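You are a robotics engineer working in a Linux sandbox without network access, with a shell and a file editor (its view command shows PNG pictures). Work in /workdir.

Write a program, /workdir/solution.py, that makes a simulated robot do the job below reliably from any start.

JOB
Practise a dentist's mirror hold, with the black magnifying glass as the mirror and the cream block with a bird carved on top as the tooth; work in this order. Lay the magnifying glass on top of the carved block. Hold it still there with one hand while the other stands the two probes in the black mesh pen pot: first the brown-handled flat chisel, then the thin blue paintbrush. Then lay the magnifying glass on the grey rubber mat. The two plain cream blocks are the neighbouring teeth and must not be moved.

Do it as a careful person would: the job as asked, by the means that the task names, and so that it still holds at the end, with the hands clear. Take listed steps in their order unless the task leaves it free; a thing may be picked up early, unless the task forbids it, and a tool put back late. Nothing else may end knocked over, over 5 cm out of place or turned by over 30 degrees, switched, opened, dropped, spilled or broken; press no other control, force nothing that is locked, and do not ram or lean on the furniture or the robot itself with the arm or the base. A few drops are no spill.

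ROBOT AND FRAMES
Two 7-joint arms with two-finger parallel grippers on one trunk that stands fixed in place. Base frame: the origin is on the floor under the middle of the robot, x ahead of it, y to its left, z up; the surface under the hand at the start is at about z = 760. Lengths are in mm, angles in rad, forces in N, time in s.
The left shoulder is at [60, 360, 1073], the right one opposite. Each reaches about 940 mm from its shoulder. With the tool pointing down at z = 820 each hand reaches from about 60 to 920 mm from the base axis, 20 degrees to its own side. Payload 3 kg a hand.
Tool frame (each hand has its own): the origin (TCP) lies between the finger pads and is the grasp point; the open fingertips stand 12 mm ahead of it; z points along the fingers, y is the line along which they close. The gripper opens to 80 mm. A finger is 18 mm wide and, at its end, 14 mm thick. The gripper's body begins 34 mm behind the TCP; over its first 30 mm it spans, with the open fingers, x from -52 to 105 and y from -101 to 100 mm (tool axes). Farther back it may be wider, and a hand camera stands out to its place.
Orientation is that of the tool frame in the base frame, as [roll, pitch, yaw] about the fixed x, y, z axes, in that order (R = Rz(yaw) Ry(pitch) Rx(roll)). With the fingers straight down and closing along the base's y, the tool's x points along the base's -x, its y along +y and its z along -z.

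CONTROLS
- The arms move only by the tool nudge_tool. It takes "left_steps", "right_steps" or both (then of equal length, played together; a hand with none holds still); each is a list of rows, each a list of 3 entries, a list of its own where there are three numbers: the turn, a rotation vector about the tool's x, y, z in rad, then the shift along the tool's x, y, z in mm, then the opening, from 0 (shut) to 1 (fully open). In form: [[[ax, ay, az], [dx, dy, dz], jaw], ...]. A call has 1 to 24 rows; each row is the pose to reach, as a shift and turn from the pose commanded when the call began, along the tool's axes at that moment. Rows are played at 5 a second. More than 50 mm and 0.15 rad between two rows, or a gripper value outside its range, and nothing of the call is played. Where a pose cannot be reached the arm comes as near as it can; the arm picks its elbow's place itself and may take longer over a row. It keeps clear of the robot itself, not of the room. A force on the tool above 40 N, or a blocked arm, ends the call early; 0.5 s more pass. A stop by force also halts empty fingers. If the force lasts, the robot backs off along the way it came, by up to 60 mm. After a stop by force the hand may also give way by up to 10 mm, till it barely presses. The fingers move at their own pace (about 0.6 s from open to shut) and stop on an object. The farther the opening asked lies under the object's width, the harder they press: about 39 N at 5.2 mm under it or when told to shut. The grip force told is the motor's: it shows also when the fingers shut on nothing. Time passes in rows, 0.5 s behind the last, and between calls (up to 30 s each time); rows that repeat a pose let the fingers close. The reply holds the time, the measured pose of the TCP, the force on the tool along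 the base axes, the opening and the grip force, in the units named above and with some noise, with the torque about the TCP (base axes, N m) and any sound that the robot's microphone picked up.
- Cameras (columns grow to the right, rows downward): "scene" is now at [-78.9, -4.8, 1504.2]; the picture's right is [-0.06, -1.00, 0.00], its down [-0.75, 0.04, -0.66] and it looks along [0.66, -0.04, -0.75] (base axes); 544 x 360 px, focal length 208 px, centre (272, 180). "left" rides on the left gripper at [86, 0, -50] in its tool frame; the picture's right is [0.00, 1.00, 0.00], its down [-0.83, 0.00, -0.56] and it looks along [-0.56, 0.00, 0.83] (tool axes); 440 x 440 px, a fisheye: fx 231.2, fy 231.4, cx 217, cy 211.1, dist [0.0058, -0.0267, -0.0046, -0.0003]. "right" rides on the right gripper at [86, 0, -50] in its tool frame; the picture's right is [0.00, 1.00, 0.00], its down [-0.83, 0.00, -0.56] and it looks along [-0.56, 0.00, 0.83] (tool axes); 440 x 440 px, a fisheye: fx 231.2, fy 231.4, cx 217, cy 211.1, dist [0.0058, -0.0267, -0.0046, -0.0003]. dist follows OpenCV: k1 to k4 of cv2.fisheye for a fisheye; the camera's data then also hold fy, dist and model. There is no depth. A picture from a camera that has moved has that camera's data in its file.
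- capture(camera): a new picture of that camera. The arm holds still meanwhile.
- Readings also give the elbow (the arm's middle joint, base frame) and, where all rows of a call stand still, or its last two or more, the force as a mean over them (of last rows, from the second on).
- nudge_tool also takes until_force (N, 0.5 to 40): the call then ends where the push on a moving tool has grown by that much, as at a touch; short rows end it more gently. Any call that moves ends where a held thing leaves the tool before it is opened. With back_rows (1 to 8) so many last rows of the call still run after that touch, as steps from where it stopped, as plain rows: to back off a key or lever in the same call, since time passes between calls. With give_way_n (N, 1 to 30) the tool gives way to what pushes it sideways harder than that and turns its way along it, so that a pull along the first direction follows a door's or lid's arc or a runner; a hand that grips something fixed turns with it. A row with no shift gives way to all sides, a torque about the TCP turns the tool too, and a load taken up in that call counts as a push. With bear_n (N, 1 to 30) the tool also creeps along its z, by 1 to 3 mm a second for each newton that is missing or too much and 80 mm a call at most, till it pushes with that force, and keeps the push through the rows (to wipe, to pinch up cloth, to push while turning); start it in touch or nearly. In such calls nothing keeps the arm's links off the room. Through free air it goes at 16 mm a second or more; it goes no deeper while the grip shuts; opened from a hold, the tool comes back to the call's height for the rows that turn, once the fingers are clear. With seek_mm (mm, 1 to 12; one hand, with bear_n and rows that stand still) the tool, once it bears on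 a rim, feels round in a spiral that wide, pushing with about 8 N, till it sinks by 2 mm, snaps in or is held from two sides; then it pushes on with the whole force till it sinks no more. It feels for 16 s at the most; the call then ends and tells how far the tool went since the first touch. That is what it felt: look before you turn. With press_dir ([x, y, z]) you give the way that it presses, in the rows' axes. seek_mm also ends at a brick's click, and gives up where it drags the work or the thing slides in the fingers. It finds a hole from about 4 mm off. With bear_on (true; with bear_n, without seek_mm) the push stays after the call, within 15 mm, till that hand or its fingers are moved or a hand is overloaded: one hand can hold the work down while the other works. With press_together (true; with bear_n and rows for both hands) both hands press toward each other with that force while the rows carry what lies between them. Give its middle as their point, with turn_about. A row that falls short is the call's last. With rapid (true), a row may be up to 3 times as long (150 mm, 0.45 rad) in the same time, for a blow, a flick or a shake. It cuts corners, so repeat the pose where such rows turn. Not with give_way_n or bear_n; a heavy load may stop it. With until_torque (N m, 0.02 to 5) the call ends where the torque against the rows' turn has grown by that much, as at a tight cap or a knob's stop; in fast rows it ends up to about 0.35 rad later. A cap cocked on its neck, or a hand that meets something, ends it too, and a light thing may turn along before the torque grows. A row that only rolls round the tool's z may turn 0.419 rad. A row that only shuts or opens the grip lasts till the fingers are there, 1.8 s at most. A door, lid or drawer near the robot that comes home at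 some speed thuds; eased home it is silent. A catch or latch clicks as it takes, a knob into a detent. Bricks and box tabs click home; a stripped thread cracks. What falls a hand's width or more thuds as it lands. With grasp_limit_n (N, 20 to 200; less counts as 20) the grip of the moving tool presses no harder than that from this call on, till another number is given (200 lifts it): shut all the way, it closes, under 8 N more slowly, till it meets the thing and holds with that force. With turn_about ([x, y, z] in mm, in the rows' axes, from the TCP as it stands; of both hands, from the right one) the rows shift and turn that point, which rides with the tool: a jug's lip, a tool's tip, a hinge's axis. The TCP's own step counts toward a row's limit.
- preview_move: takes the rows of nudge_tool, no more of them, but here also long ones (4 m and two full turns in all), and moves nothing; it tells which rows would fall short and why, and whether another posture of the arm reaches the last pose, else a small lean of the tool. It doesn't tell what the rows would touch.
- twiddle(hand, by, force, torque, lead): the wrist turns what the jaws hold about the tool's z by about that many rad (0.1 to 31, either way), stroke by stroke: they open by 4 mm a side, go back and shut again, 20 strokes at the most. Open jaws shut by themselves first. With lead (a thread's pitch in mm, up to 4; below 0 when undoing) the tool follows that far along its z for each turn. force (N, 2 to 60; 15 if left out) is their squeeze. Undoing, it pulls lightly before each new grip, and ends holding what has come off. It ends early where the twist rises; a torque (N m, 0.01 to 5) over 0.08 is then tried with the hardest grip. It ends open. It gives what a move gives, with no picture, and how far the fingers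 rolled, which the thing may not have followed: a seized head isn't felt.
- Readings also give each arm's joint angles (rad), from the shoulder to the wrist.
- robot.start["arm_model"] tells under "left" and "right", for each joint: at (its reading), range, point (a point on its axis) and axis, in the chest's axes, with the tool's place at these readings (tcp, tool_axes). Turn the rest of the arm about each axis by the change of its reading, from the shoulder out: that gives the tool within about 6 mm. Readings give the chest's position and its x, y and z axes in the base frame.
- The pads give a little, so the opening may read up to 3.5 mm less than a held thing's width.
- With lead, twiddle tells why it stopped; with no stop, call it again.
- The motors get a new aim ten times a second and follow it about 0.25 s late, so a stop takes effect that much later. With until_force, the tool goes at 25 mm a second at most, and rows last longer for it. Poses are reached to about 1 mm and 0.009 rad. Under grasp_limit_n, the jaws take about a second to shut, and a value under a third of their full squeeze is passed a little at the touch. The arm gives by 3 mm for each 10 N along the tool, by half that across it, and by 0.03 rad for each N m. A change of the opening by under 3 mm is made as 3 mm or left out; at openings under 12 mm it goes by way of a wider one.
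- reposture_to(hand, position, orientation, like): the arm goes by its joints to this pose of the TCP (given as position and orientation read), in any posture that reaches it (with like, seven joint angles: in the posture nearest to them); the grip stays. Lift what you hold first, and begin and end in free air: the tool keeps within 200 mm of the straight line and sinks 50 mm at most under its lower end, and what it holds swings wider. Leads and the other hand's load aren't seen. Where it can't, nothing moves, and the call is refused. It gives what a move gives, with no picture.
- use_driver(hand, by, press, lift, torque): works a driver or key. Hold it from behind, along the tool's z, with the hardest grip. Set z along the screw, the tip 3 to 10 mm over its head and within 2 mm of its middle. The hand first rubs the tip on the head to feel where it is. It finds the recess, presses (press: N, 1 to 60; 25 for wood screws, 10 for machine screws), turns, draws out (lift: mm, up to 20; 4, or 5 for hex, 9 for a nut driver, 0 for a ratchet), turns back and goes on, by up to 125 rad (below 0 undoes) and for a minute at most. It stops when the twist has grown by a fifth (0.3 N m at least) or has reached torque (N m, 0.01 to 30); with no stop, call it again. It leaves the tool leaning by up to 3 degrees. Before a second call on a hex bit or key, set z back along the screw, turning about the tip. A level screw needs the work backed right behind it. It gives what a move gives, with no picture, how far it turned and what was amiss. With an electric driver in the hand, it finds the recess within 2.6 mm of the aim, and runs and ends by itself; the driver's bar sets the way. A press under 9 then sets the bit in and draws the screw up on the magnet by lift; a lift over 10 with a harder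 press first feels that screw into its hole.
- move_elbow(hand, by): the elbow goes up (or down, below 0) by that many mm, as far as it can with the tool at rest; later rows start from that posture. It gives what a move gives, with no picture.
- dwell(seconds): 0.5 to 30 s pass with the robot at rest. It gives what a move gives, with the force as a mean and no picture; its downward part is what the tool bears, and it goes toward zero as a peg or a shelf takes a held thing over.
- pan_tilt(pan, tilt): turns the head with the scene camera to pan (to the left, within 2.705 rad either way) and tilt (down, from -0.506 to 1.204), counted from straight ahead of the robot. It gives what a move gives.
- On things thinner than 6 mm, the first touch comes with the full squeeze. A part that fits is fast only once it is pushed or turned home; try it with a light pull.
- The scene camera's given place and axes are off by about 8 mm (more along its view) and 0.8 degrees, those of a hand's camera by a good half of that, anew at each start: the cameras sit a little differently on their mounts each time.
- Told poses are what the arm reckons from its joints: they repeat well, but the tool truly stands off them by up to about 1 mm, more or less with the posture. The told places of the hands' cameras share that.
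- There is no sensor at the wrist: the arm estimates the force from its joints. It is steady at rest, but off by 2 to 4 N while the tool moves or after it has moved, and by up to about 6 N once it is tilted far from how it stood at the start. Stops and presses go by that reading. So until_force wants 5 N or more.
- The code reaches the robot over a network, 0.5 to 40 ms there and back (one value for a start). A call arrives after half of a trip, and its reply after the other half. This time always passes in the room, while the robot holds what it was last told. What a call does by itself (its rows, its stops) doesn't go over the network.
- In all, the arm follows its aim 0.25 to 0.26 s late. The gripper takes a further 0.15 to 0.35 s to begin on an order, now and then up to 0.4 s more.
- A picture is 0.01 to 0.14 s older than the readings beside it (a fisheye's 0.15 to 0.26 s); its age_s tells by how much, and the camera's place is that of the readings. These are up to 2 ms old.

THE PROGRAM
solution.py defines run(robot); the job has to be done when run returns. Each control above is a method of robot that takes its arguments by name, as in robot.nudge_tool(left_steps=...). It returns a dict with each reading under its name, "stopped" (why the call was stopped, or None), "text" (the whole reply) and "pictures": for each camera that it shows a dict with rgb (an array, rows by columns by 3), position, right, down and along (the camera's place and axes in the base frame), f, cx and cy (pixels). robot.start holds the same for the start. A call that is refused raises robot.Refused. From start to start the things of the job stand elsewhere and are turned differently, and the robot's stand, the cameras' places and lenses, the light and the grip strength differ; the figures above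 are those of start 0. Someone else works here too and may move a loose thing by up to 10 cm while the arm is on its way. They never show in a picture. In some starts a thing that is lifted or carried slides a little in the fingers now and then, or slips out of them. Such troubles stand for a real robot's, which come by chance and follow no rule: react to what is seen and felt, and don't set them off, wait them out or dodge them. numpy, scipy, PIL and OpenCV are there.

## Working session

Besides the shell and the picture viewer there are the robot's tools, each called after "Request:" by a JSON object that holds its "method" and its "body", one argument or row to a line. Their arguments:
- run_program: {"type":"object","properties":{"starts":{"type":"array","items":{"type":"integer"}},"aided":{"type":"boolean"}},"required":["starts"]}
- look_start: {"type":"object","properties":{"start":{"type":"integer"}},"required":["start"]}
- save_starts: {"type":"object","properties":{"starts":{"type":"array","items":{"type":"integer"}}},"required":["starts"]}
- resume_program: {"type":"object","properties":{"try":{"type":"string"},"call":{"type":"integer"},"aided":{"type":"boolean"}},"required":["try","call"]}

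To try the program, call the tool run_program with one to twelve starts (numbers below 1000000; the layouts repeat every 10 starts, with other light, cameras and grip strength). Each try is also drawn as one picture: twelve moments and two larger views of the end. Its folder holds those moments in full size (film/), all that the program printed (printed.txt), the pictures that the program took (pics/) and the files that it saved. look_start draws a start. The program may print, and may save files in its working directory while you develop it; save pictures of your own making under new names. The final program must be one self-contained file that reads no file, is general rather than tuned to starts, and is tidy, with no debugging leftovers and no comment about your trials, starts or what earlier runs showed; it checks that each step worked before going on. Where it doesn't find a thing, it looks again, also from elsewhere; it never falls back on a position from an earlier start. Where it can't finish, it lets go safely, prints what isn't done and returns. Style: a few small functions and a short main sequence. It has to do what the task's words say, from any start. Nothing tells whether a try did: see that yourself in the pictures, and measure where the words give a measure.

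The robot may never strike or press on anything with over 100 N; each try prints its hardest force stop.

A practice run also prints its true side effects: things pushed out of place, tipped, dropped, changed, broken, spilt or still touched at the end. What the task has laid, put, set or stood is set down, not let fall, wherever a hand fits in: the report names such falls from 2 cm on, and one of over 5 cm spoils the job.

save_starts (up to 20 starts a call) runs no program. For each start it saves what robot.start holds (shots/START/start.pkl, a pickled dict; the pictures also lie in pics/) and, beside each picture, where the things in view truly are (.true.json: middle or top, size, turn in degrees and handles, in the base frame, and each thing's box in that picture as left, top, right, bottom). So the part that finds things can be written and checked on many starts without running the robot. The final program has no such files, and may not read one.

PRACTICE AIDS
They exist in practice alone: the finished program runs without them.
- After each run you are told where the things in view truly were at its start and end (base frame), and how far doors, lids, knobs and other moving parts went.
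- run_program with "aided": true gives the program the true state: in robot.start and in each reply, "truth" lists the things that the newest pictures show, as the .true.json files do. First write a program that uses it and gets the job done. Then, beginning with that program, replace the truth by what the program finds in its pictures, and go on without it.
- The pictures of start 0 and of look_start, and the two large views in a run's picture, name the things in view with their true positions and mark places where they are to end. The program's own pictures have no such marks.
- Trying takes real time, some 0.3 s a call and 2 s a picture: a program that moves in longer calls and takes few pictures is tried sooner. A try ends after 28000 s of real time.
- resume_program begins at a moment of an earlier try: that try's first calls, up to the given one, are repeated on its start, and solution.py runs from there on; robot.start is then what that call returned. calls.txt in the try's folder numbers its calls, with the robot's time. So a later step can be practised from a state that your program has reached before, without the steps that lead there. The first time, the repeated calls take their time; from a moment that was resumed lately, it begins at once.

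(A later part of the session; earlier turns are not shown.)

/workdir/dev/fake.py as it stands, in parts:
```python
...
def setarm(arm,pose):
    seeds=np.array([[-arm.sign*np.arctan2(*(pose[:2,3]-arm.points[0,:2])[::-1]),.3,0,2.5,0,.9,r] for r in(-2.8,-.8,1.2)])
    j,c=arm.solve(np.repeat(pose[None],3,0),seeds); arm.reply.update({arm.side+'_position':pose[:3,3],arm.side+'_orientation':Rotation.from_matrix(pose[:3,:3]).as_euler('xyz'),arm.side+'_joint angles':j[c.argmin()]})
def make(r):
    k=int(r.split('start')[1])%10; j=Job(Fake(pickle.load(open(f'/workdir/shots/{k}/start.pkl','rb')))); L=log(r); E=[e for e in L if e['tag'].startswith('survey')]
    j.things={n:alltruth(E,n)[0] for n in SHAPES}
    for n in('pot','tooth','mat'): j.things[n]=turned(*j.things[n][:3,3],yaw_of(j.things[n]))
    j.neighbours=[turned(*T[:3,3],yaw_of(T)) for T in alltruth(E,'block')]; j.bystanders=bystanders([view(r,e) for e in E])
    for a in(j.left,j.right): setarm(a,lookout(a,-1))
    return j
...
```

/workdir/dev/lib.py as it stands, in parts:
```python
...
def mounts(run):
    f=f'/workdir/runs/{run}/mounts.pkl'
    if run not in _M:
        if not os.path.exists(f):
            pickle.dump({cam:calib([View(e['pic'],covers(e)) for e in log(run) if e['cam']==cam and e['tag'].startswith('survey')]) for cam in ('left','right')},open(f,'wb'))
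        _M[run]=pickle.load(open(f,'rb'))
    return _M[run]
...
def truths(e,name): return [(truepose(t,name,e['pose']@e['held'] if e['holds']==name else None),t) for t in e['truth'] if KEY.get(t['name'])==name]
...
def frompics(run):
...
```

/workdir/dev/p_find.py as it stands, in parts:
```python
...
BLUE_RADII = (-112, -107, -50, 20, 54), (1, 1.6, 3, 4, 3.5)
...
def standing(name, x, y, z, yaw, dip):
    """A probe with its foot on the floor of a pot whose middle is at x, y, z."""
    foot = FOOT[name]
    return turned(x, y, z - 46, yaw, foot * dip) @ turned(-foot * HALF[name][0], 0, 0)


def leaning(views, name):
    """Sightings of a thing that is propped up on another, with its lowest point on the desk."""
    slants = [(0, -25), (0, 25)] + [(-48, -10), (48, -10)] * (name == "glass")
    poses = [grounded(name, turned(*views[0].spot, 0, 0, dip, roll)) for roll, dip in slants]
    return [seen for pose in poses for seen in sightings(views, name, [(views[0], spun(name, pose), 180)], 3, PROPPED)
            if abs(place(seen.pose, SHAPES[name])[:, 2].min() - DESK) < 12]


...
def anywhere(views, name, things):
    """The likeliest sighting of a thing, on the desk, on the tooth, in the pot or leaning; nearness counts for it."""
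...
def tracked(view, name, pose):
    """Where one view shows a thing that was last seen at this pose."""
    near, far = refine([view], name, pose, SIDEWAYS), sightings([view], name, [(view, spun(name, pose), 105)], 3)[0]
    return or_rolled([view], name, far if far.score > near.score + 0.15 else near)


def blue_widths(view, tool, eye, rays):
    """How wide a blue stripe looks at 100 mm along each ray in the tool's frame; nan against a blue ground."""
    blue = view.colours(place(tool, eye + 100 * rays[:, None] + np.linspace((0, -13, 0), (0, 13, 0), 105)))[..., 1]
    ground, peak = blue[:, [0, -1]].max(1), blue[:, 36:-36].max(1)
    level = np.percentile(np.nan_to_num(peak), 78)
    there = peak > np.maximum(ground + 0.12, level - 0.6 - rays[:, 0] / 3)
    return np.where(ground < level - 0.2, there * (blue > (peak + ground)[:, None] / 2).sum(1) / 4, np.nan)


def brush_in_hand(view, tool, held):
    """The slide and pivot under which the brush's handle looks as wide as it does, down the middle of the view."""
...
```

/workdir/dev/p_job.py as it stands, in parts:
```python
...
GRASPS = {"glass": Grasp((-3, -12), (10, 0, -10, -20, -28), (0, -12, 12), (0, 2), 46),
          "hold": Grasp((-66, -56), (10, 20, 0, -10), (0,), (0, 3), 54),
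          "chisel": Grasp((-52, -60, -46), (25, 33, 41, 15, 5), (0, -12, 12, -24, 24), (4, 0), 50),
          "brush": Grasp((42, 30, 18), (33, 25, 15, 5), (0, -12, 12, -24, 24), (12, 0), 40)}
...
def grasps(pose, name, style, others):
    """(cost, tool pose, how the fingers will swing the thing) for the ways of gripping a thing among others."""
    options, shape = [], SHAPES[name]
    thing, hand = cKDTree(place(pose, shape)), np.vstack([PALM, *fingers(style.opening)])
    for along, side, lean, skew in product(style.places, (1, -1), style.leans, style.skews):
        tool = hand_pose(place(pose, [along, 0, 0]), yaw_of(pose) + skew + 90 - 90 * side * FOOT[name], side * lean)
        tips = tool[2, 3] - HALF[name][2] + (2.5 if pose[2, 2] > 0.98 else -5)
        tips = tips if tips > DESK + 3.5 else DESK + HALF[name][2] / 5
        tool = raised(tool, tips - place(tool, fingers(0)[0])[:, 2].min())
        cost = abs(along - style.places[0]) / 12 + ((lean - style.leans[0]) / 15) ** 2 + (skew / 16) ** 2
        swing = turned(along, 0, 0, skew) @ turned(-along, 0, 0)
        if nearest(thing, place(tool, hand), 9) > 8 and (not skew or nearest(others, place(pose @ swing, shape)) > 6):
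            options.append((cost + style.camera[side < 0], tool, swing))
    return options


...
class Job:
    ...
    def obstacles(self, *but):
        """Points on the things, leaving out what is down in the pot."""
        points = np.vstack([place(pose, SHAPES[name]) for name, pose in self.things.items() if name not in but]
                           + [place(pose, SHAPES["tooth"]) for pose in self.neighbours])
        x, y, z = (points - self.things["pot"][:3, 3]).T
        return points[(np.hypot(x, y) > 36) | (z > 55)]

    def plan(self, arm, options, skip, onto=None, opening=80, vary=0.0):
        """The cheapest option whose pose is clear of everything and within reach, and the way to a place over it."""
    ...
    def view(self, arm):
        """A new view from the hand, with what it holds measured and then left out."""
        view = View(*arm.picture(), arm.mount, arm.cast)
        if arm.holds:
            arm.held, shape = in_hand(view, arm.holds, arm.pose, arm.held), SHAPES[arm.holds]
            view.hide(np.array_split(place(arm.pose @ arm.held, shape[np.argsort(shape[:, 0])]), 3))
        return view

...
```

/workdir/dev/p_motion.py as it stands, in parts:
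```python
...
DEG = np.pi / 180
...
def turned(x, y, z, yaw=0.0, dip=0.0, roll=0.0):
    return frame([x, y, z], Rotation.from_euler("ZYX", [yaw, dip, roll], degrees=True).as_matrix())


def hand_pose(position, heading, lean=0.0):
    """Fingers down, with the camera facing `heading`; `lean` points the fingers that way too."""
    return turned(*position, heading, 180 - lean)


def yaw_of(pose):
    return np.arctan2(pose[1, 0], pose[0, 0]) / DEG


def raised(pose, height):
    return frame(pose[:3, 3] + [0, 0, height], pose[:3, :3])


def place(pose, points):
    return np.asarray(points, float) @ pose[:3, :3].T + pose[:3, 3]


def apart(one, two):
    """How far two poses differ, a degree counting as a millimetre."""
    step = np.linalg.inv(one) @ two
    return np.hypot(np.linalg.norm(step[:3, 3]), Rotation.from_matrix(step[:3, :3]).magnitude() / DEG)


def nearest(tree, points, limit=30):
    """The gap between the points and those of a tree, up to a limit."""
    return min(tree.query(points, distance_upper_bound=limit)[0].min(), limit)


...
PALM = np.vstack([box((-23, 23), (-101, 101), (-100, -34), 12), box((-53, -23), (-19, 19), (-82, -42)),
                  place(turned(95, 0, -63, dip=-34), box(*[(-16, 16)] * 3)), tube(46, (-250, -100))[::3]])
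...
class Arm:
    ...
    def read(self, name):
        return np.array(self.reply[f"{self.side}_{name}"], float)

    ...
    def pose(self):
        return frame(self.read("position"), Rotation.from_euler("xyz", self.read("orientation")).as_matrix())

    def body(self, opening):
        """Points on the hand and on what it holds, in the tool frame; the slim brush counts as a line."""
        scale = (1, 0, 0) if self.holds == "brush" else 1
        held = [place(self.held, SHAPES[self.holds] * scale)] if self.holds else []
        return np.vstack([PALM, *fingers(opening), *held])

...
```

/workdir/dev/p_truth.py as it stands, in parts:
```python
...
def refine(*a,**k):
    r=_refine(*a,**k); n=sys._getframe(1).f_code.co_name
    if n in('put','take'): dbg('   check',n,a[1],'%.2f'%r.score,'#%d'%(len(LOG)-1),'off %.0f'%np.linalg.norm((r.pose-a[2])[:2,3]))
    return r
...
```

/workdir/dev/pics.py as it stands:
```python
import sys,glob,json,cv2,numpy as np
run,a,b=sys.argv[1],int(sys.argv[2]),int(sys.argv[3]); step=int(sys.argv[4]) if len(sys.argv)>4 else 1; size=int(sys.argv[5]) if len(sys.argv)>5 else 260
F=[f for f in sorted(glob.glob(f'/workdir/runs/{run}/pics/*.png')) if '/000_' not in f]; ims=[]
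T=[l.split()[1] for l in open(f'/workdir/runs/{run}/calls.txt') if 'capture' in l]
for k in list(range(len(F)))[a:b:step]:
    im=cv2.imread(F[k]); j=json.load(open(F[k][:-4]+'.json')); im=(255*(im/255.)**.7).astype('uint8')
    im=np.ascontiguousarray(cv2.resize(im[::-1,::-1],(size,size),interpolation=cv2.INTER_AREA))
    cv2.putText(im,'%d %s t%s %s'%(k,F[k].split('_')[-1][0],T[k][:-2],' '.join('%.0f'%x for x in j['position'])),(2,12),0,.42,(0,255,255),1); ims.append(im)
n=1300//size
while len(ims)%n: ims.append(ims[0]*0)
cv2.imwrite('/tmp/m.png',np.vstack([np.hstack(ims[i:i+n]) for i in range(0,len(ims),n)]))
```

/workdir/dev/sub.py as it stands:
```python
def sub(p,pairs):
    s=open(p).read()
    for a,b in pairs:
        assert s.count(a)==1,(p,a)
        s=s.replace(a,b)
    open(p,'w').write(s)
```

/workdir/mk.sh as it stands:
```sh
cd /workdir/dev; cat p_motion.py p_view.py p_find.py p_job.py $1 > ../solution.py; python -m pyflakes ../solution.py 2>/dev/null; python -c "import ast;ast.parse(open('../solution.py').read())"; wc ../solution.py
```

View /tmp/m134.png

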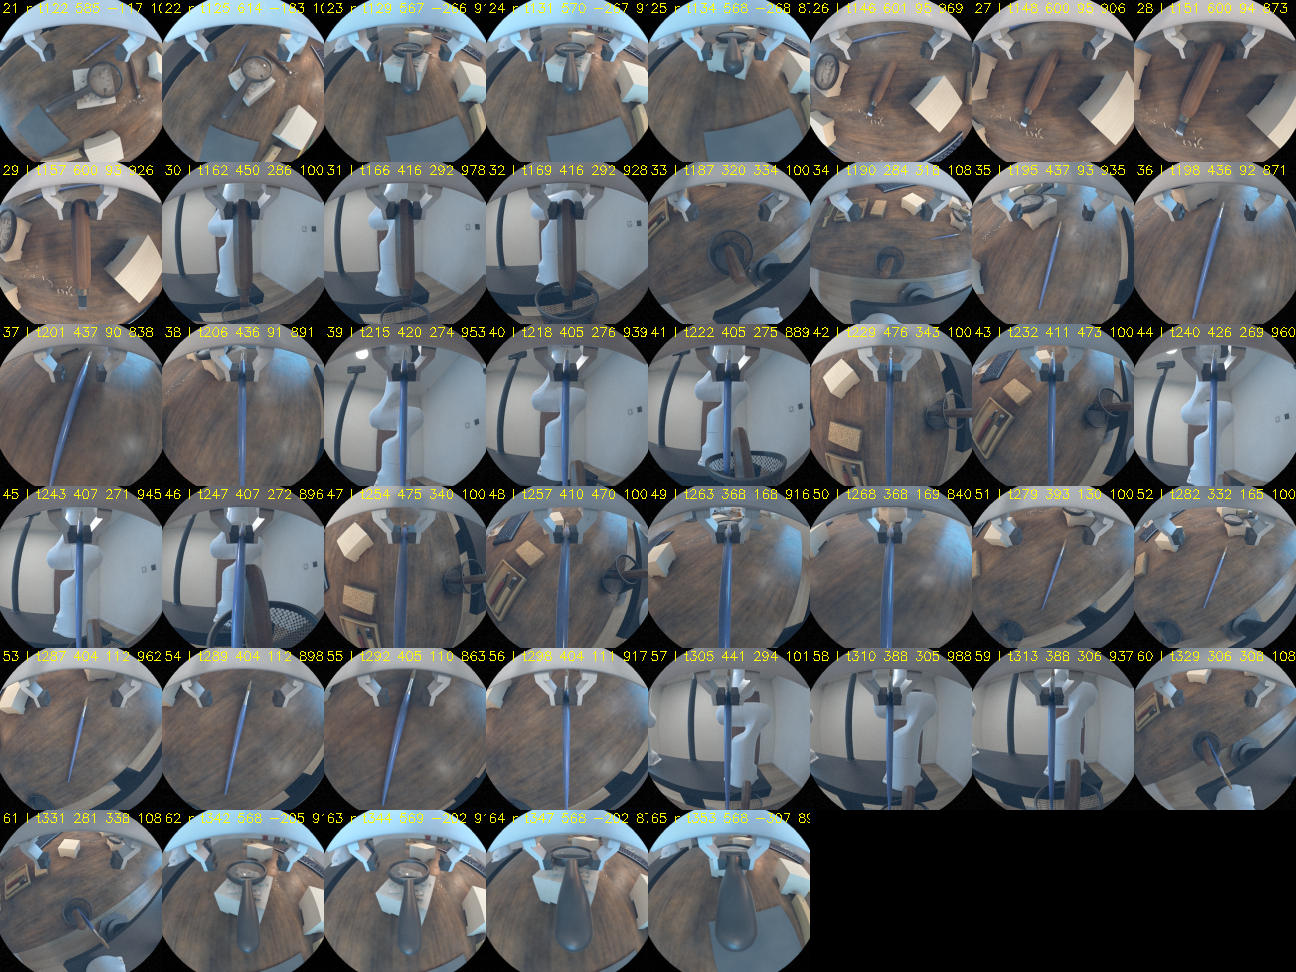

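View /tmp/m139.png

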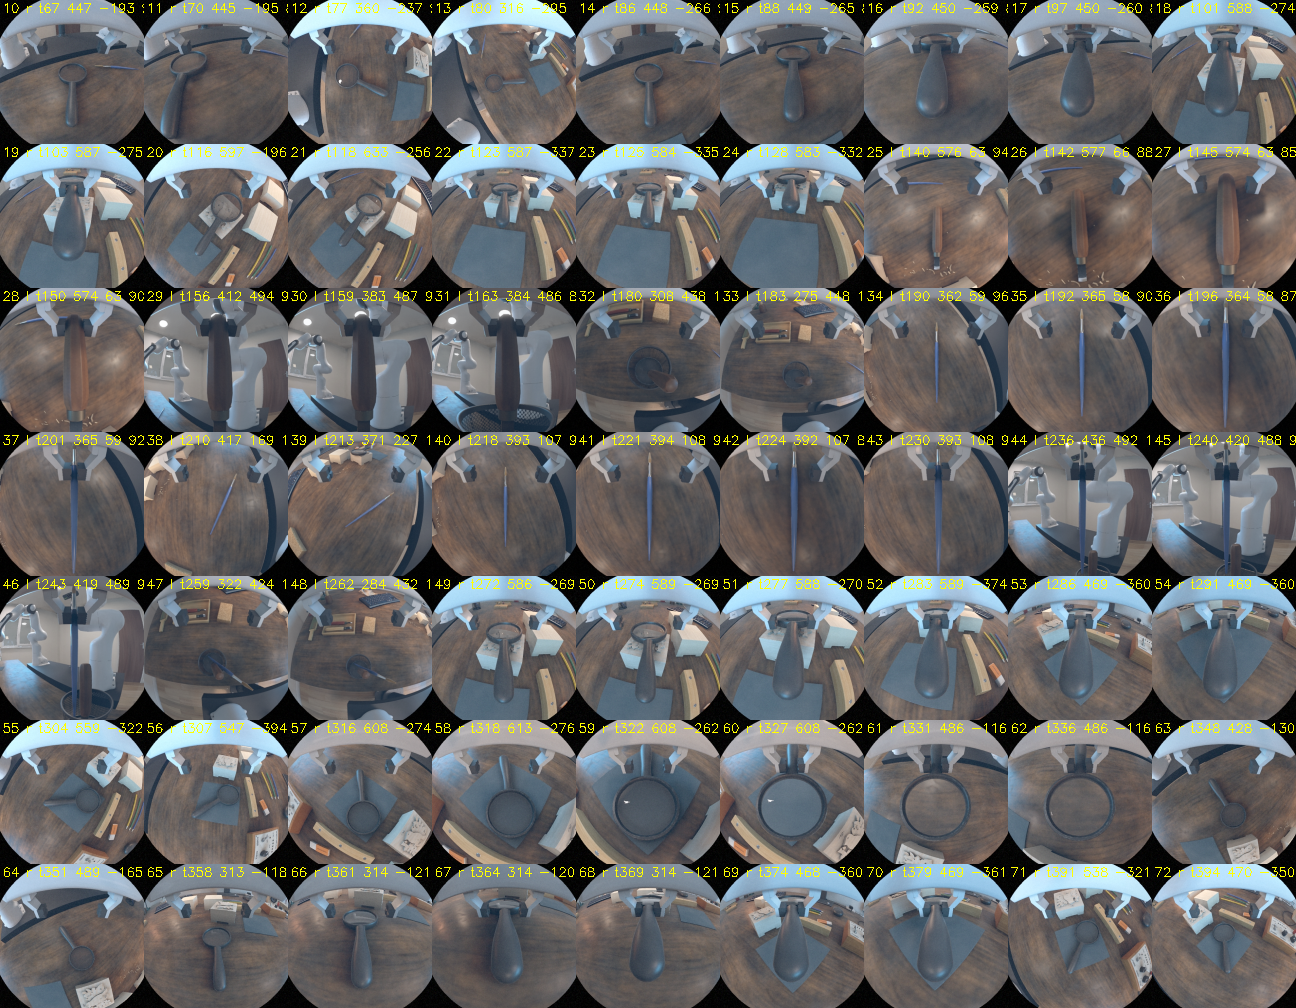

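```bash
cd /workdir && python - <<'E'
import glob,cv2,numpy as np
def get(run,k):
    F=[f for f in sorted(glob.glob(f'/workdir/runs/{run}/pics/*.png')) if '/000_' not in f]
    im=cv2.imread(F[k]); im=np.ascontiguousarray((255*(im/255.)**.7).astype('uint8')[::-1,::-1]); im=cv2.resize(im,(325,325),interpolation=cv2.INTER_AREA); cv2.putText(im,f'{run[-3:]} #{k}',(3,14),0,.5,(0,255,255),1); return im
rows=[[get('038_start134',k) for k in (26,27,28,29)],[get('037_start124',k) for k in (21,22,23,24)],[get('038_start134',k) for k in (40,41,45,46)]]
cv2.imwrite('/tmp/m.png',np.vstack([np.hstack(r) for r in rows]))
E
python dev/pics.py 038_start134 10 26 1 162 2>/dev/null; cp /tmp/m.png /tmp/m2.png; python - <<'E'
import glob,cv2,numpy as np
def get(run,k):
    F=[f for f in sorted(glob.glob(f'/workdir/runs/{run}/pics/*.png')) if '/000_' not in f]
    im=cv2.imread(F[k]); im=np.ascontiguousarray((255*(im/255.)**.7).astype('uint8')[::-1,::-1]); im=cv2.resize(im,(325,325),interpolation=cv2.INTER_AREA); cv2.putText(im,f'{run[-3:]} #{k}',(3,14),0,.5,(0,255,255),1); return im
rows=[[get('038_start134',k) for k in (26,27,28,29)],[get('037_start124',k) for k in (21,22,23,24)],[get('038_start134',k) for k in (40,41,45,46)]]
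cv2.imwrite('/tmp/m.png',np.vstack([np.hstack(r) for r in rows]))
E
grep -l -i chip shots/*/pics/*.true.json 2>/dev/null | head -3; grep -il "chip" runs/*/printed.txt 2>/dev/null | head
```

```text
(no output)
```

View /tmp/m.png

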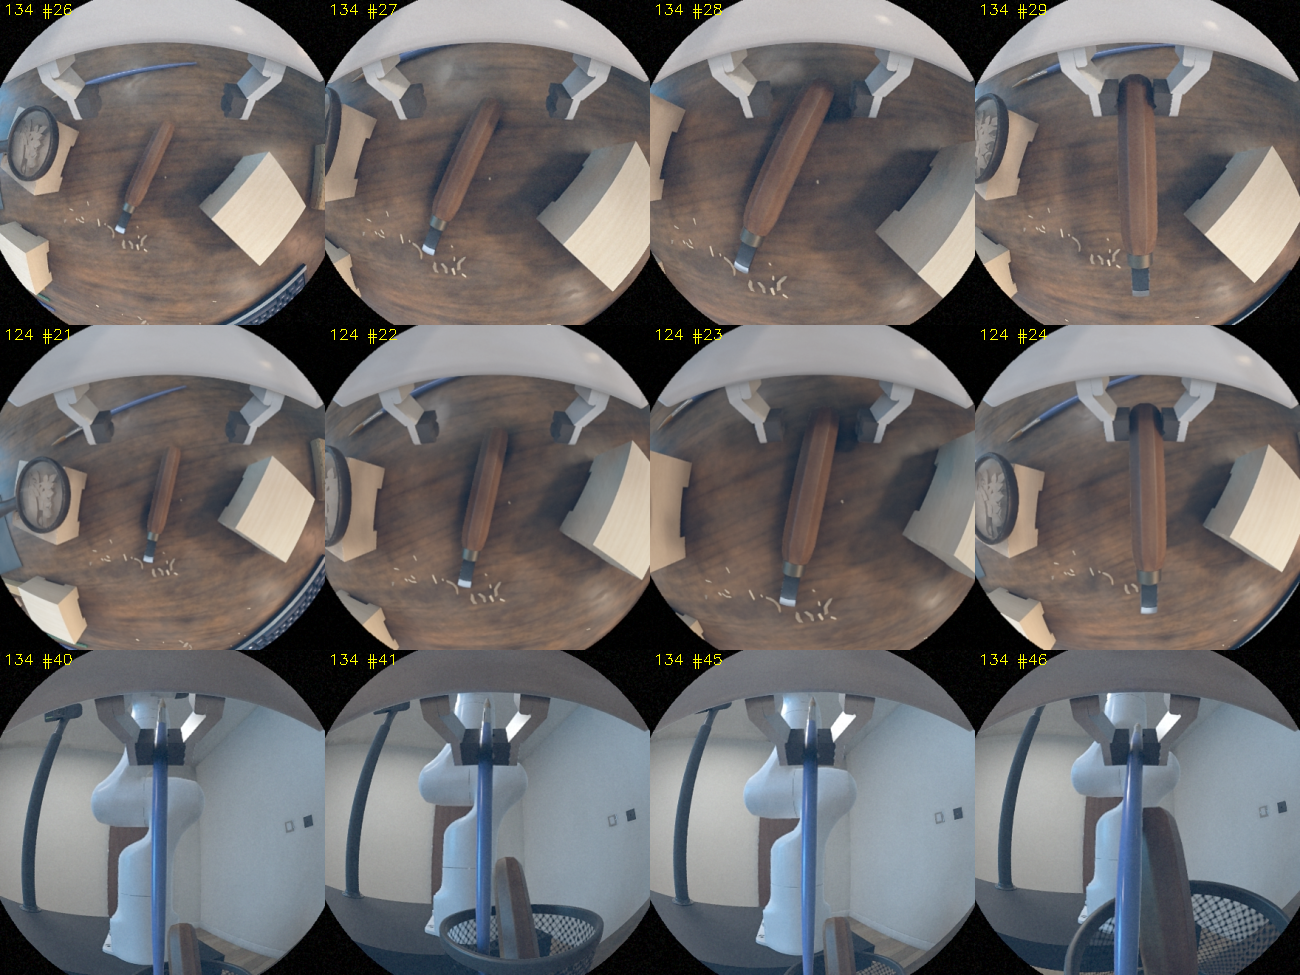

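View /tmp/m2.png

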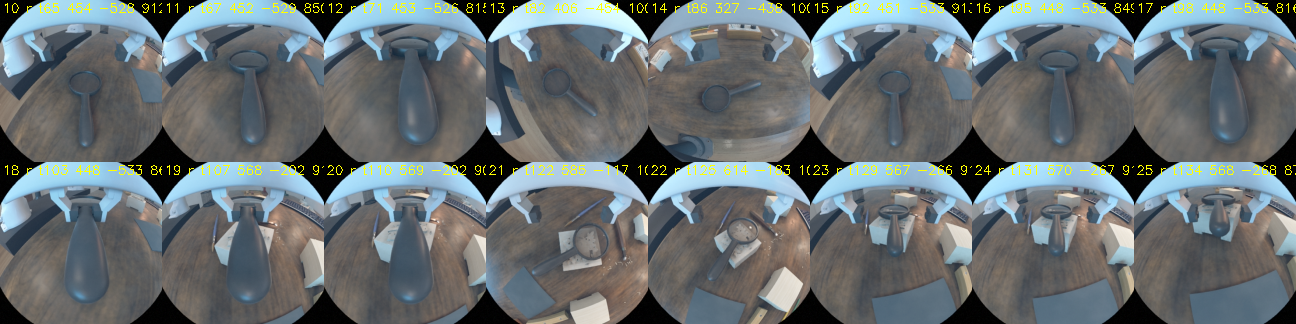

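```bash
cd /workdir/dev && cat > inv3.py <<'E'
exec(open('/workdir/dev/fake.py').read())
r='038_start134'; L=frompics(r)
def V(k,w=80):
    L[k]['width']=w; return view(r,L[k])
P=tracked(V(35),'brush',turned(465,34,764.5,-79)).pose; P=tracked(V(36),'brush',P).pose
tool=raised(L[38]['pose'],-60); held=np.linalg.inv(tool)@P
sk=np.arctan2(held[1,0],np.hypot(held[0,0],held[2,0]))/DEG; along=-held[:3,3]@held[:3,0]
print('skew',sk,'along',along)
for s in (sk,-sk):
    h=held@turned(along,0,0,s)@turned(-along,0,0)
    if abs(h[1,0])<.03: H=h
H[1,3]=0; print(H.round(2)); h=H
for k in range(38,51):
    v=V(k,7); n=brush_in_hand(v,L[k]['pose'],h); n0=brush_in_hand(v,L[k]['pose'],H)
    foot=place(L[k]['pose']@H,[-112,0,0])
    pot=refine([v],'pot',turned(333,322,809))
    print(k,'chain',round(apart(n,H),1),'fresh',round(apart(n0,H),1),(np.linalg.inv(H)@n0)[:3,3].round(),'foot',foot.round(),'tcp',L[k]['pose'][:3,3].round(),'pot %.2f'%pot.score,pot.pose[:3,3].round()); h=n
r='038_start139'; L=frompics(r)
things={'glass':turned(547,-306,772,36),'mat':turned(554,-300,761.5,80),'tooth':turned(586,-150,791,165),'pot':turned(329,439,809)}
vs=[V(55),V(56)]; s,p=anywhere(vs,'glass',things); print('139 glass',s,p[:3,3].round(),p[2,:3].round(2),yaw_of(p),place(np.linalg.inv(things['mat'])@p,[15,0,0]))
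print(refine(vs,'glass',things['glass']).score,[(round(x.score,2),x.pose[:3,3].round()) for x in leaning(vs,'glass')])
E
python inv3.py; sed -n '/^1[5-9][0-9] /p' ../runs/038_start134/calls.txt | awk '$2>214 && $2<256 {printf "%s:%s ", $2, substr($4,1,3)}'
```

```text
skew -12.14708424973826 along 17.170766445059648
[[-1.   -0.    0.09 16.26]
 [-0.    1.    0.    0.  ]
 [-0.09  0.   -1.   10.39]
 [ 0.    0.    0.    1.  ]]
38 chain 0.0 fresh 0.0 [0. 0. 0.] foot [417. 134. 824.] tcp [468.  16. 833.] pot 0.00 [333. 322. 809.]
39 chain 9.4 fresh 9.4 [ 0.  0. -3.] foot [361. 296. 901.] tcp [ 361.  295. 1030.] pot 0.00 [333. 322. 809.]
40 chain 9.4 fresh 9.4 [ 0.  0. -3.] foot [355. 295. 877.] tcp [ 334.  302. 1004.] pot 0.32 [325. 323. 809.]
41 chain 9.4 fresh 7.3 [ 0.  0. -2.] foot [355. 294. 827.] tcp [334. 301. 954.] pot 0.44 [334. 318. 809.]
42 chain 4.1 fresh 0.0 [0. 0. 0.] foot [476. 409. 952.] tcp [475. 284. 920.] pot 0.45 [328. 323. 809.]
43 chain 4.1 fresh 0.0 [0. 0. 0.] foot [385. 516. 935.] tcp [450. 404. 939.] pot 0.58 [331. 319. 809.]
44 chain 11.5 fresh 11.5 [ 0.  0. -3.] foot [370. 289. 903.] tcp [ 360.  293. 1032.] pot -0.02 [333. 322. 809.]
45 chain 11.5 fresh 11.5 [ 0.  0. -3.] foot [361. 288. 879.] tcp [ 332.  298. 1005.] pot 0.36 [328. 322. 809.]
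46 chain 22.5 fresh 19.8 [1. 0. 6.] foot [361. 289. 830.] tcp [332. 299. 956.] pot 0.15 [336. 325. 809.]
47 chain 23.5 fresh 17.7 [1. 0. 5.] foot [475. 406. 953.] tcp [474. 280. 921.] pot 0.46 [316. 327. 809.]
48 chain 23.5 fresh 17.7 [1. 0. 5.] foot [384. 514. 935.] tcp [449. 401. 938.] pot 0.57 [317. 325. 809.]
49 chain 23.5 fresh 17.7 [1. 0. 5.] foot [347. 191. 840.] tcp [429.  99. 878.] pot 0.00 [333. 322. 809.]
50 chain 23.5 fresh 17.7 [1. 0. 5.] foot [347. 192. 765.] tcp [428.  99. 803.] pot 0.00 [333. 322. 809.]
139 glass 0.7141667773028018 [ 544. -309.  786.] [0.2  0.69 0.7 ] 29.48153848303562 [-1.65022149 -3.2307704  27.51586539]
0.5639743732151882 [(np.float64(0.44), array([ 540., -319.,  808.])), (np.float64(0.14), array([ 531., -228.,  809.])), (np.float64(0.46), array([ 556., -302.,  800.])), (np.float64(0.31), array([ 567., -301.,  785.])), (np.float64(0.54), array([ 547., -305.,  785.])), (np.float64(0.39), array([ 558., -305.,  786.])), (np.float64(0.2), array([ 624., -214.,  796.])), (np.float64(0.62), array([ 544., -309.,  786.])), (np.float64(0.38), array([ 564., -293.,  795.])), (np.float64(0.09), array([ 587., -298.,  790.]))]
214.2:nud 215.2:dwe 215.2:cap 217.4:nud 218.4:dwe 218.4:cap 221.0:nud 222.1:dwe 222.1:cap 222.9:nud 223.3:pre 228.7:nud 229.7:dwe 229.7:cap 230.3:pre 231.8:nud 232.8:dwe 232.8:cap 234.2:pre 239.3:nud 240.3:dwe 240.4:cap 242.8:nud 243.8:dwe 243.8:cap 246.4:nud 247.4:dwe 247.4:cap 248.2:nud 248.6:pre 253.5:nud 254.6:dwe 254.6:cap 255.2:pre 
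```

```bash
cd /workdir/dev && ls *.py | tr '\n' ' '; grep -l "brush_in_hand\|blue_widths" *.py; cat >> inv3.py <<'E'
E
cat > inv4.py <<'E'
exec(open('/workdir/dev/inv3.py').read().split("for k in range(38,51)")[0])
np.set_printoptions(linewidth=200,precision=1,suppress=True)
for k in (38,39,42,44):
    v=V(k,7); tool=L[k]['pose']; held=H
    eye, angles = place(np.linalg.inv(tool), v.camera[:3, 3]) * [1, 0, 1], np.arange(-50, 20, 0.5) * DEG
    rays = np.stack([np.sin(angles), 0 * angles, np.cos(angles)], 1)
    ways, eyes = rays @ held[:3, :3], (eye - held[:3, 3]) @ held[:3, :3]
    depths = -eyes[2] / ways[:, 2]
    w = 200 * np.interp(eyes[0] + depths * ways[:, 0], *BLUE_RADII, 0, 0) / np.abs(depths)
    if k==38: print('pred',w[::5])
    print(k,'  ',blue_widths(v,tool,eye,rays)[::5])
E
python inv4.py | tail -5
```

```text
base0.py cam.py ev1.py ev2.py ev3.py fake.py final_028.py final_037.py hb.py hb2.py hb3.py hb4.py hb5.py inv.py inv2.py inv3.py lib.py marg.py marg2.py mc.py mc2.py mkres.py mont.py old_find.py old_job.py old_motion.py old_view.py p_aided.py p_exp.py p_find.py p_force.py p_job.py p_motion.py p_oracle.py p_res.py p_tmp.py p_truth.py p_view.py pics.py pr.py pr2.py roll.py rp.py rp2.py rp3.py rp4.py rp5.py rp6.py rp7.py rp8.py showlog.py sl.py sub.py tune.py final_028.py
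final_037.py
inv3.py
p_find.py
pred [7.7 7.9 8.  8.2 8.3 8.4 8.4 8.5 8.5 8.6 8.6 8.6 8.6 8.5 8.4 8.2 8.  7.8 7.6 7.4 7.2 6.9 6.6 6.4 6.1 5.8 5.5 5.2]
38    [nan 6.8 7.  8.  8.5 8.8 8.8 8.8 8.8 8.8 8.8 8.8 8.8 8.8 8.8 7.8 7.5 7.5 7.8 8.  8.  7.8 7.  6.8 6.5 6.  6.  5.5]
39    [nan 6.8 7.  7.5 8.2 8.2 8.5 8.2 7.8 7.2 6.  6.  7.5 8.2 6.5 6.8 6.8 7.2 7.2 7.  6.5 6.  6.  5.8 3.8 3.2 3.8 3.8]
42    [nan 7.8 7.2 7.8 8.  8.5 8.2 8.5 8.2 8.5 8.2 8.2 8.  8.  8.2 8.2 8.2 7.8 7.8 7.5 7.2 7.  6.5 6.  6.  5.5 5.  4.8]
44    [nan 7.5 7.2 6.8 7.  8.  7.8 7.8 8.  7.5 6.  7.8 8.2 6.8 5.8 5.5 5.8 7.5 7.  5.5 6.2 6.  5.  4.2 3.5 3.8 3.2 3. ]
```

```bash
cd /workdir/dev && cat > hb6.py <<'E'
exec(open('/workdir/dev/fake.py').read())
from multiprocessing import Pool
old_bw=blue_widths
def mk(g):
    def bw(view, tool, eye, rays):
        colours = view.colours(place(tool, eye + 100 * rays[:, None] + np.linspace((0, -13, 0), (0, 13, 0), 105)))
        bright, blue = colours[...,0], colours[...,1]
        ground, peak = blue[:, [0, -1]].max(1), blue[:, 36:-36].max(1)
        level = np.percentile(np.nan_to_num(peak), 78)
        there = peak > np.maximum(ground + 0.12, level - 0.6 - rays[:, 0] / 3)
        share = 1/(1+np.exp(g*(bright[:,[0,-1]].mean(1)-bright[:,44:-44].mean(1))))
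        return np.where(ground < level - 0.2, there * (blue > (ground+share*(peak-ground))[:, None]).sum(1) / 4, np.nan)
    return bw
G=(0,.5,1,1.5)
def one(r):
    global blue_widths
    out=[]
    try: L=log(r); mounts(r)
    except Exception as e: return []
    H=None
    for k,e in enumerate(L):
        if e.get('holds')!='brush' or e.get('held') is None: H=None; continue
        if H is None: H=e['held']
        t=truths(e,'brush')
        if not t or H[0,0]>0 or e['width']<2: continue
        T=t[0][0]; v=view(r,e); f=lambda h:np.linalg.norm(place(e['pose']@h,[-112,0,0])-place(T,[-112,0,0]))
        row=[f(H)]
        for g in G:
            blue_widths=mk(g); n=brush_in_hand(v,e['pose'],H); row+=[f(n),apart(n,H)]
        out.append((r,k,row))
    _L.pop(r,None); return out
R=[os.path.basename(os.path.dirname(f)) for f in sorted(glob.glob('/workdir/runs/*/log.pkl'))]
R=[r for r in R if int(r[:3])>=11]
with Pool(2) as p: X=sum(p.map(one,R,1),[])
pickle.dump(X,open('/tmp/hb6.pkl','wb'))
A=np.array([x[2] for x in X]); still=A[:,0]<12; print(len(R),len(A),still.sum())
for i,g in enumerate(G):
    e,a=A[:,1+2*i],A[:,2+2*i]; print(g,'false moves',(a[still]>.1).sum(),'false big',(e[still]>15).sum(),'| slid',(~still).sum(),'median err %.1f'%np.median(e[~still]),'bad',(e[~still]>20).sum())
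r='038_start134'; exec(open('/workdir/dev/inv3.py').read().split("fake.py').read())")[1].split("for k in range(38,51)")[0])
for g in G:
    blue_widths=mk(g); print(g,[round(apart(brush_in_hand(V(k,7),L[k]['pose'],H),H)) for k in range(38,51)])
E
time python hb6.py | grep -v "^ *\[\|skew"
```

```text
63 263 228
0 false moves 5 false big 0 | slid 35 median err 13.3 bad 10
0.5 false moves 2 false big 1 | slid 35 median err 13.3 bad 9
1 false moves 8 false big 4 | slid 35 median err 12.8 bad 9
1.5 false moves 18 false big 10 | slid 35 median err 12.8 bad 9
0 [0, 9, 9, 7, 0, 0, 11, 11, 20, 18, 18, 18, 18]
0.5 [0, 6, 0, 0, 0, 0, 9, 0, 20, 18, 18, 18, 17]
1 [0, 0, 0, 0, 0, 0, 8, 0, 18, 18, 18, 17, 17]
1.5 [0, 0, 0, 0, 0, 0, 7, 0, 20, 18, 18, 17, 0]
real	0m43.224s
user	1m11.792s
sys	0m6.548s
```

```bash
cd /workdir/dev && sed -i 's/share = 1\/(1+np.exp(g\*(bright\[:,\[0,-1\]\].mean(1)-bright\[:,44:-44\].mean(1))))/share = 1\/(1+np.exp(g*np.maximum(bright[:,[0,-1]].mean(1)-bright[:,44:-44].mean(1),0)))/; s/^G=.*/G=(0,.5,.75,1,1.5)/' hb6.py && python hb6.py | grep -v "^ *\[\|skew"; cat > inv5.py <<'E'
exec(open('/workdir/dev/fake.py').read())
import collections
def chosen(j,style):
    P=j.things['chisel']; others=cKDTree(j.obstacles('chisel','mat'))
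    try: o,_=j.plan(j.left,grasps(P,'chisel',style,others),'chisel','mat',style.opening)
    except Unreachable: return None
    ev=cKDTree(np.vstack([j.obstacles('chisel','mat'),place(j.right.pose,PALM)]))
    return round(yaw_of(o[2])),round(min(nearest(ev,place(raised(o[1],h),j.left.body(50)),99) for h in (0,40,80))),round(-(np.linalg.inv(o[1])@P)[:3,3]@(np.linalg.inv(o[1])@P)[:3,0])
for r in ['011_start10','011_start11']+[f'012_start{i}' for i in range(12,20)]:
    j=make(r); out=[]
    for yaw in (75,90,105):
        j.things['glass']=turned(*j.things['tooth'][:2,3],829.5,yaw)@turned(-27,0,0)
        setarm(j.right,hand_pose(place(j.things['glass'],[-66,0,2]),yaw+180,-10))
        out.append([chosen(j,GRASPS['chisel']._replace(skews=s)) for s in ((0,-12,12,-24,24),(0,-6,6,-12,12),(0,))])
    print(r[-1],out)
E
python inv5.py
```

```text
63 263 228
0 false moves 5 false big 0 | slid 35 median err 13.3 bad 10
0.5 false moves 2 false big 0 | slid 35 median err 13.3 bad 9
0.75 false moves 2 false big 0 | slid 35 median err 13.3 bad 9
1 false moves 2 false big 0 | slid 35 median err 13.3 bad 9
1.5 false moves 6 false big 3 | slid 35 median err 13.3 bad 9
0 [0, 9, 9, 7, 0, 0, 11, 11, 20, 18, 18, 18, 18]
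0.5 [0, 6, 0, 0, 0, 0, 9, 0, 20, 18, 18, 18, 18]
0.75 [0, 0, 0, 0, 0, 0, 9, 0, 17, 18, 18, 18, 18]
1 [0, 0, 0, 0, 0, 0, 8, 0, 18, 18, 18, 18, 18]
1.5 [0, 0, 0, 0, 0, 0, 7, 0, 20, 18, 18, 18, 18]
0 [[(-12, 14, -52), (-12, 14, -52), (0, 7, -60)], [(-12, 12, -46), (-12, 12, -46), None], [(-12, 12, -46), (-12, 12, -46), None]]
1 [[(0, 50, -52), (0, 50, -52), (0, 50, -52)], [(0, 50, -52), (0, 50, -52), (0, 50, -52)], [(0, 50, -52), (0, 50, -52), (0, 50, -52)]]
2 [[(0, 59, -52), (0, 59, -52), (0, 59, -52)], [(0, 59, -52), (0, 59, -52), (0, 59, -52)], [(0, 59, -52), (0, 59, -52), (0, 59, -52)]]
3 [[(-12, 23, -60), (-12, 23, -60), (0, 11, -60)], [(-12, 23, -60), (-12, 23, -60), (0, 11, -60)], [(-12, 23, -60), (-12, 23, -60), (0, 11, -60)]]
4 [[(24, 14, -60), (12, 9, -60), None], [(24, 10, -60), (12, 9, -60), None], [(12, 9, -60), (12, 9, -60), None]]
5 [[(12, 21, -60), (6, 24, -60), (0, 18, -60)], [(12, 21, -60), (6, 22, -60), (0, 18, -60)], [(12, 21, -52), (6, 23, -60), (0, 18, -60)]]
6 [[(-12, 30, -52), (-12, 30, -52), (0, 24, -60)], [(-12, 24, -52), (-12, 24, -52), (0, 18, -60)], [(-12, 27, -60), (-12, 27, -60), (0, 13, -60)]]
7 [[(0, 51, -52), (0, 51, -52), (0, 51, -52)], [(0, 51, -52), (0, 51, -52), (0, 51, -52)], [(0, 51, -52), (0, 51, -52), (0, 51, -52)]]
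8 [[(0, 99, -52), (0, 99, -52), (0, 99, -52)], [(0, 99, -52), (0, 99, -52), (0, 99, -52)], [(0, 99, -52), (0, 99, -52), (0, 99, -52)]]
9 [[(0, 60, -52), (0, 60, -52), (0, 60, -52)], [(0, 60, -52), (0, 60, -52), (0, 60, -52)], [(0, 60, -52), (0, 60, -52), (0, 60, -52)]]
```

```bash
cd /workdir/dev && python - <<'E'
from sub import sub
sub('p_find.py',[('''    blue = view.colours(place(tool, eye + 100 * rays[:, None] + np.linspace((0, -13, 0), (0, 13, 0), 105)))[..., 1]
''','''    colours = view.colours(place(tool, eye + 100 * rays[:, None] + np.linspace((0, -13, 0), (0, 13, 0), 105)))
    bright, blue = colours[..., 0], colours[..., 1]
'''),('''    return np.where(ground < level - 0.2, there * (blue > (peak + ground)[:, None] / 2).sum(1) / 4, np.nan)
''','''    glare = np.exp(np.maximum(bright[:, [0, -1]].mean(1) - bright[:, 44:-44].mean(1), 0))
    flank = (peak + glare * ground) / (1 + glare)
    return np.where(ground < level - 0.2, there * (blue > flank[:, None]).sum(1) / 4, np.nan)
''')])
sub('p_job.py',[('''        cost = abs(along - style.places[0]) / 12 + ((lean - style.leans[0]) / 15) ** 2 + (skew / 16) ** 2
        swing =''','''        sweeping = (skew / 16) ** 2 + 4 * (abs(skew) > 20)
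        cost = abs(along - style.places[0]) / 12 + ((lean - style.leans[0]) / 15) ** 2 + sweeping
        swing =''')])
E
cat > inv6.py <<'E'
exec(open('/workdir/dev/fake.py').read())
def chosen(j,n,undo):
    P=j.things[n]; others=cKDTree(j.obstacles(n,'mat')); style=GRASPS[n]
    O=[(c-undo*4*(abs(yaw_of(s))>20),t,s) for c,t,s in grasps(P,n,style,others)]
    try: o,_=j.plan(j.left,O,n,'mat',style.opening)
    except Unreachable: return None
    ev=cKDTree(np.vstack([j.obstacles(n,'mat'),place(j.right.pose,PALM)]))
    return round(yaw_of(o[2])),round(min(nearest(ev,place(raised(o[1],h),j.left.body(style.opening)),99) for h in (0,40,80))),round(np.arccos(-o[1][2,2])/DEG)
for r in ['011_start10','011_start11']+[f'012_start{i}' for i in range(12,20)]:
    j=make(r); yaw=90
    j.things['glass']=turned(*j.things['tooth'][:2,3],829.5,yaw)@turned(-27,0,0)
    setarm(j.right,hand_pose(place(j.things['glass'],[-66,0,2]),yaw+180,-10))
    out=[chosen(j,'chisel',u) for u in (1,0)]
    j.things['chisel']=standing('chisel',*j.things['pot'][:3,3],0,70)
    print(r[-1],'chisel old/new',out,'brush old/new',[chosen(j,'brush',u) for u in (1,0)])
E
python inv6.py; sed -i 's/^G=.*/G=(0,)/; s/blue_widths=mk(g); //' hb6.py; python hb6.py | grep -v "^ *\[\|skew"
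```

```text
0 chisel old/new [(-12, 12, 15), (-12, 12, 15)] brush old/new [None, None]
1 chisel old/new [(0, 50, 15), (0, 50, 15)] brush old/new [(0, 76, 33), (0, 76, 33)]
2 chisel old/new [(0, 59, 25), (0, 59, 25)] brush old/new [(-12, 79, 25), (-12, 79, 25)]
3 chisel old/new [(-12, 23, 25), (-12, 23, 25)] brush old/new [(0, 55, 33), (0, 55, 33)]
4 chisel old/new [(24, 10, 33), (12, 9, 33)] brush old/new [(12, 24, 5), (12, 24, 5)]
5 chisel old/new [(12, 21, 25), (12, 21, 25)] brush old/new [(0, 99, 33), (0, 99, 33)]
6 chisel old/new [(-12, 24, 15), (-12, 24, 15)] brush old/new [(0, 43, 15), (0, 43, 15)]
7 chisel old/new [(0, 51, 15), (0, 51, 15)] brush old/new [(0, 60, 25), (0, 60, 25)]
8 chisel old/new [(0, 99, 25), (0, 99, 25)] brush old/new [(-24, 99, 33), (-24, 99, 33)]
9 chisel old/new [(0, 60, 15), (0, 60, 15)] brush old/new [(0, 99, 33), (0, 99, 33)]
63 263 228
0 false moves 2 false big 0 | slid 35 median err 13.3 bad 9
0 [0, 0, 0, 0, 0, 0, 8, 0, 18, 18, 18, 18, 18]
```

```bash
cd /workdir && sh mk.sh && awk 'length>120' solution.py; grep -n "dbg\|pickle\|open(\|truth" solution.py; cp solution.py dev/final_039.py; diff dev/final_037.py solution.py | grep -c '^[<>]'
```

```text
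 1003  6574 51696 ../solution.py
10
```

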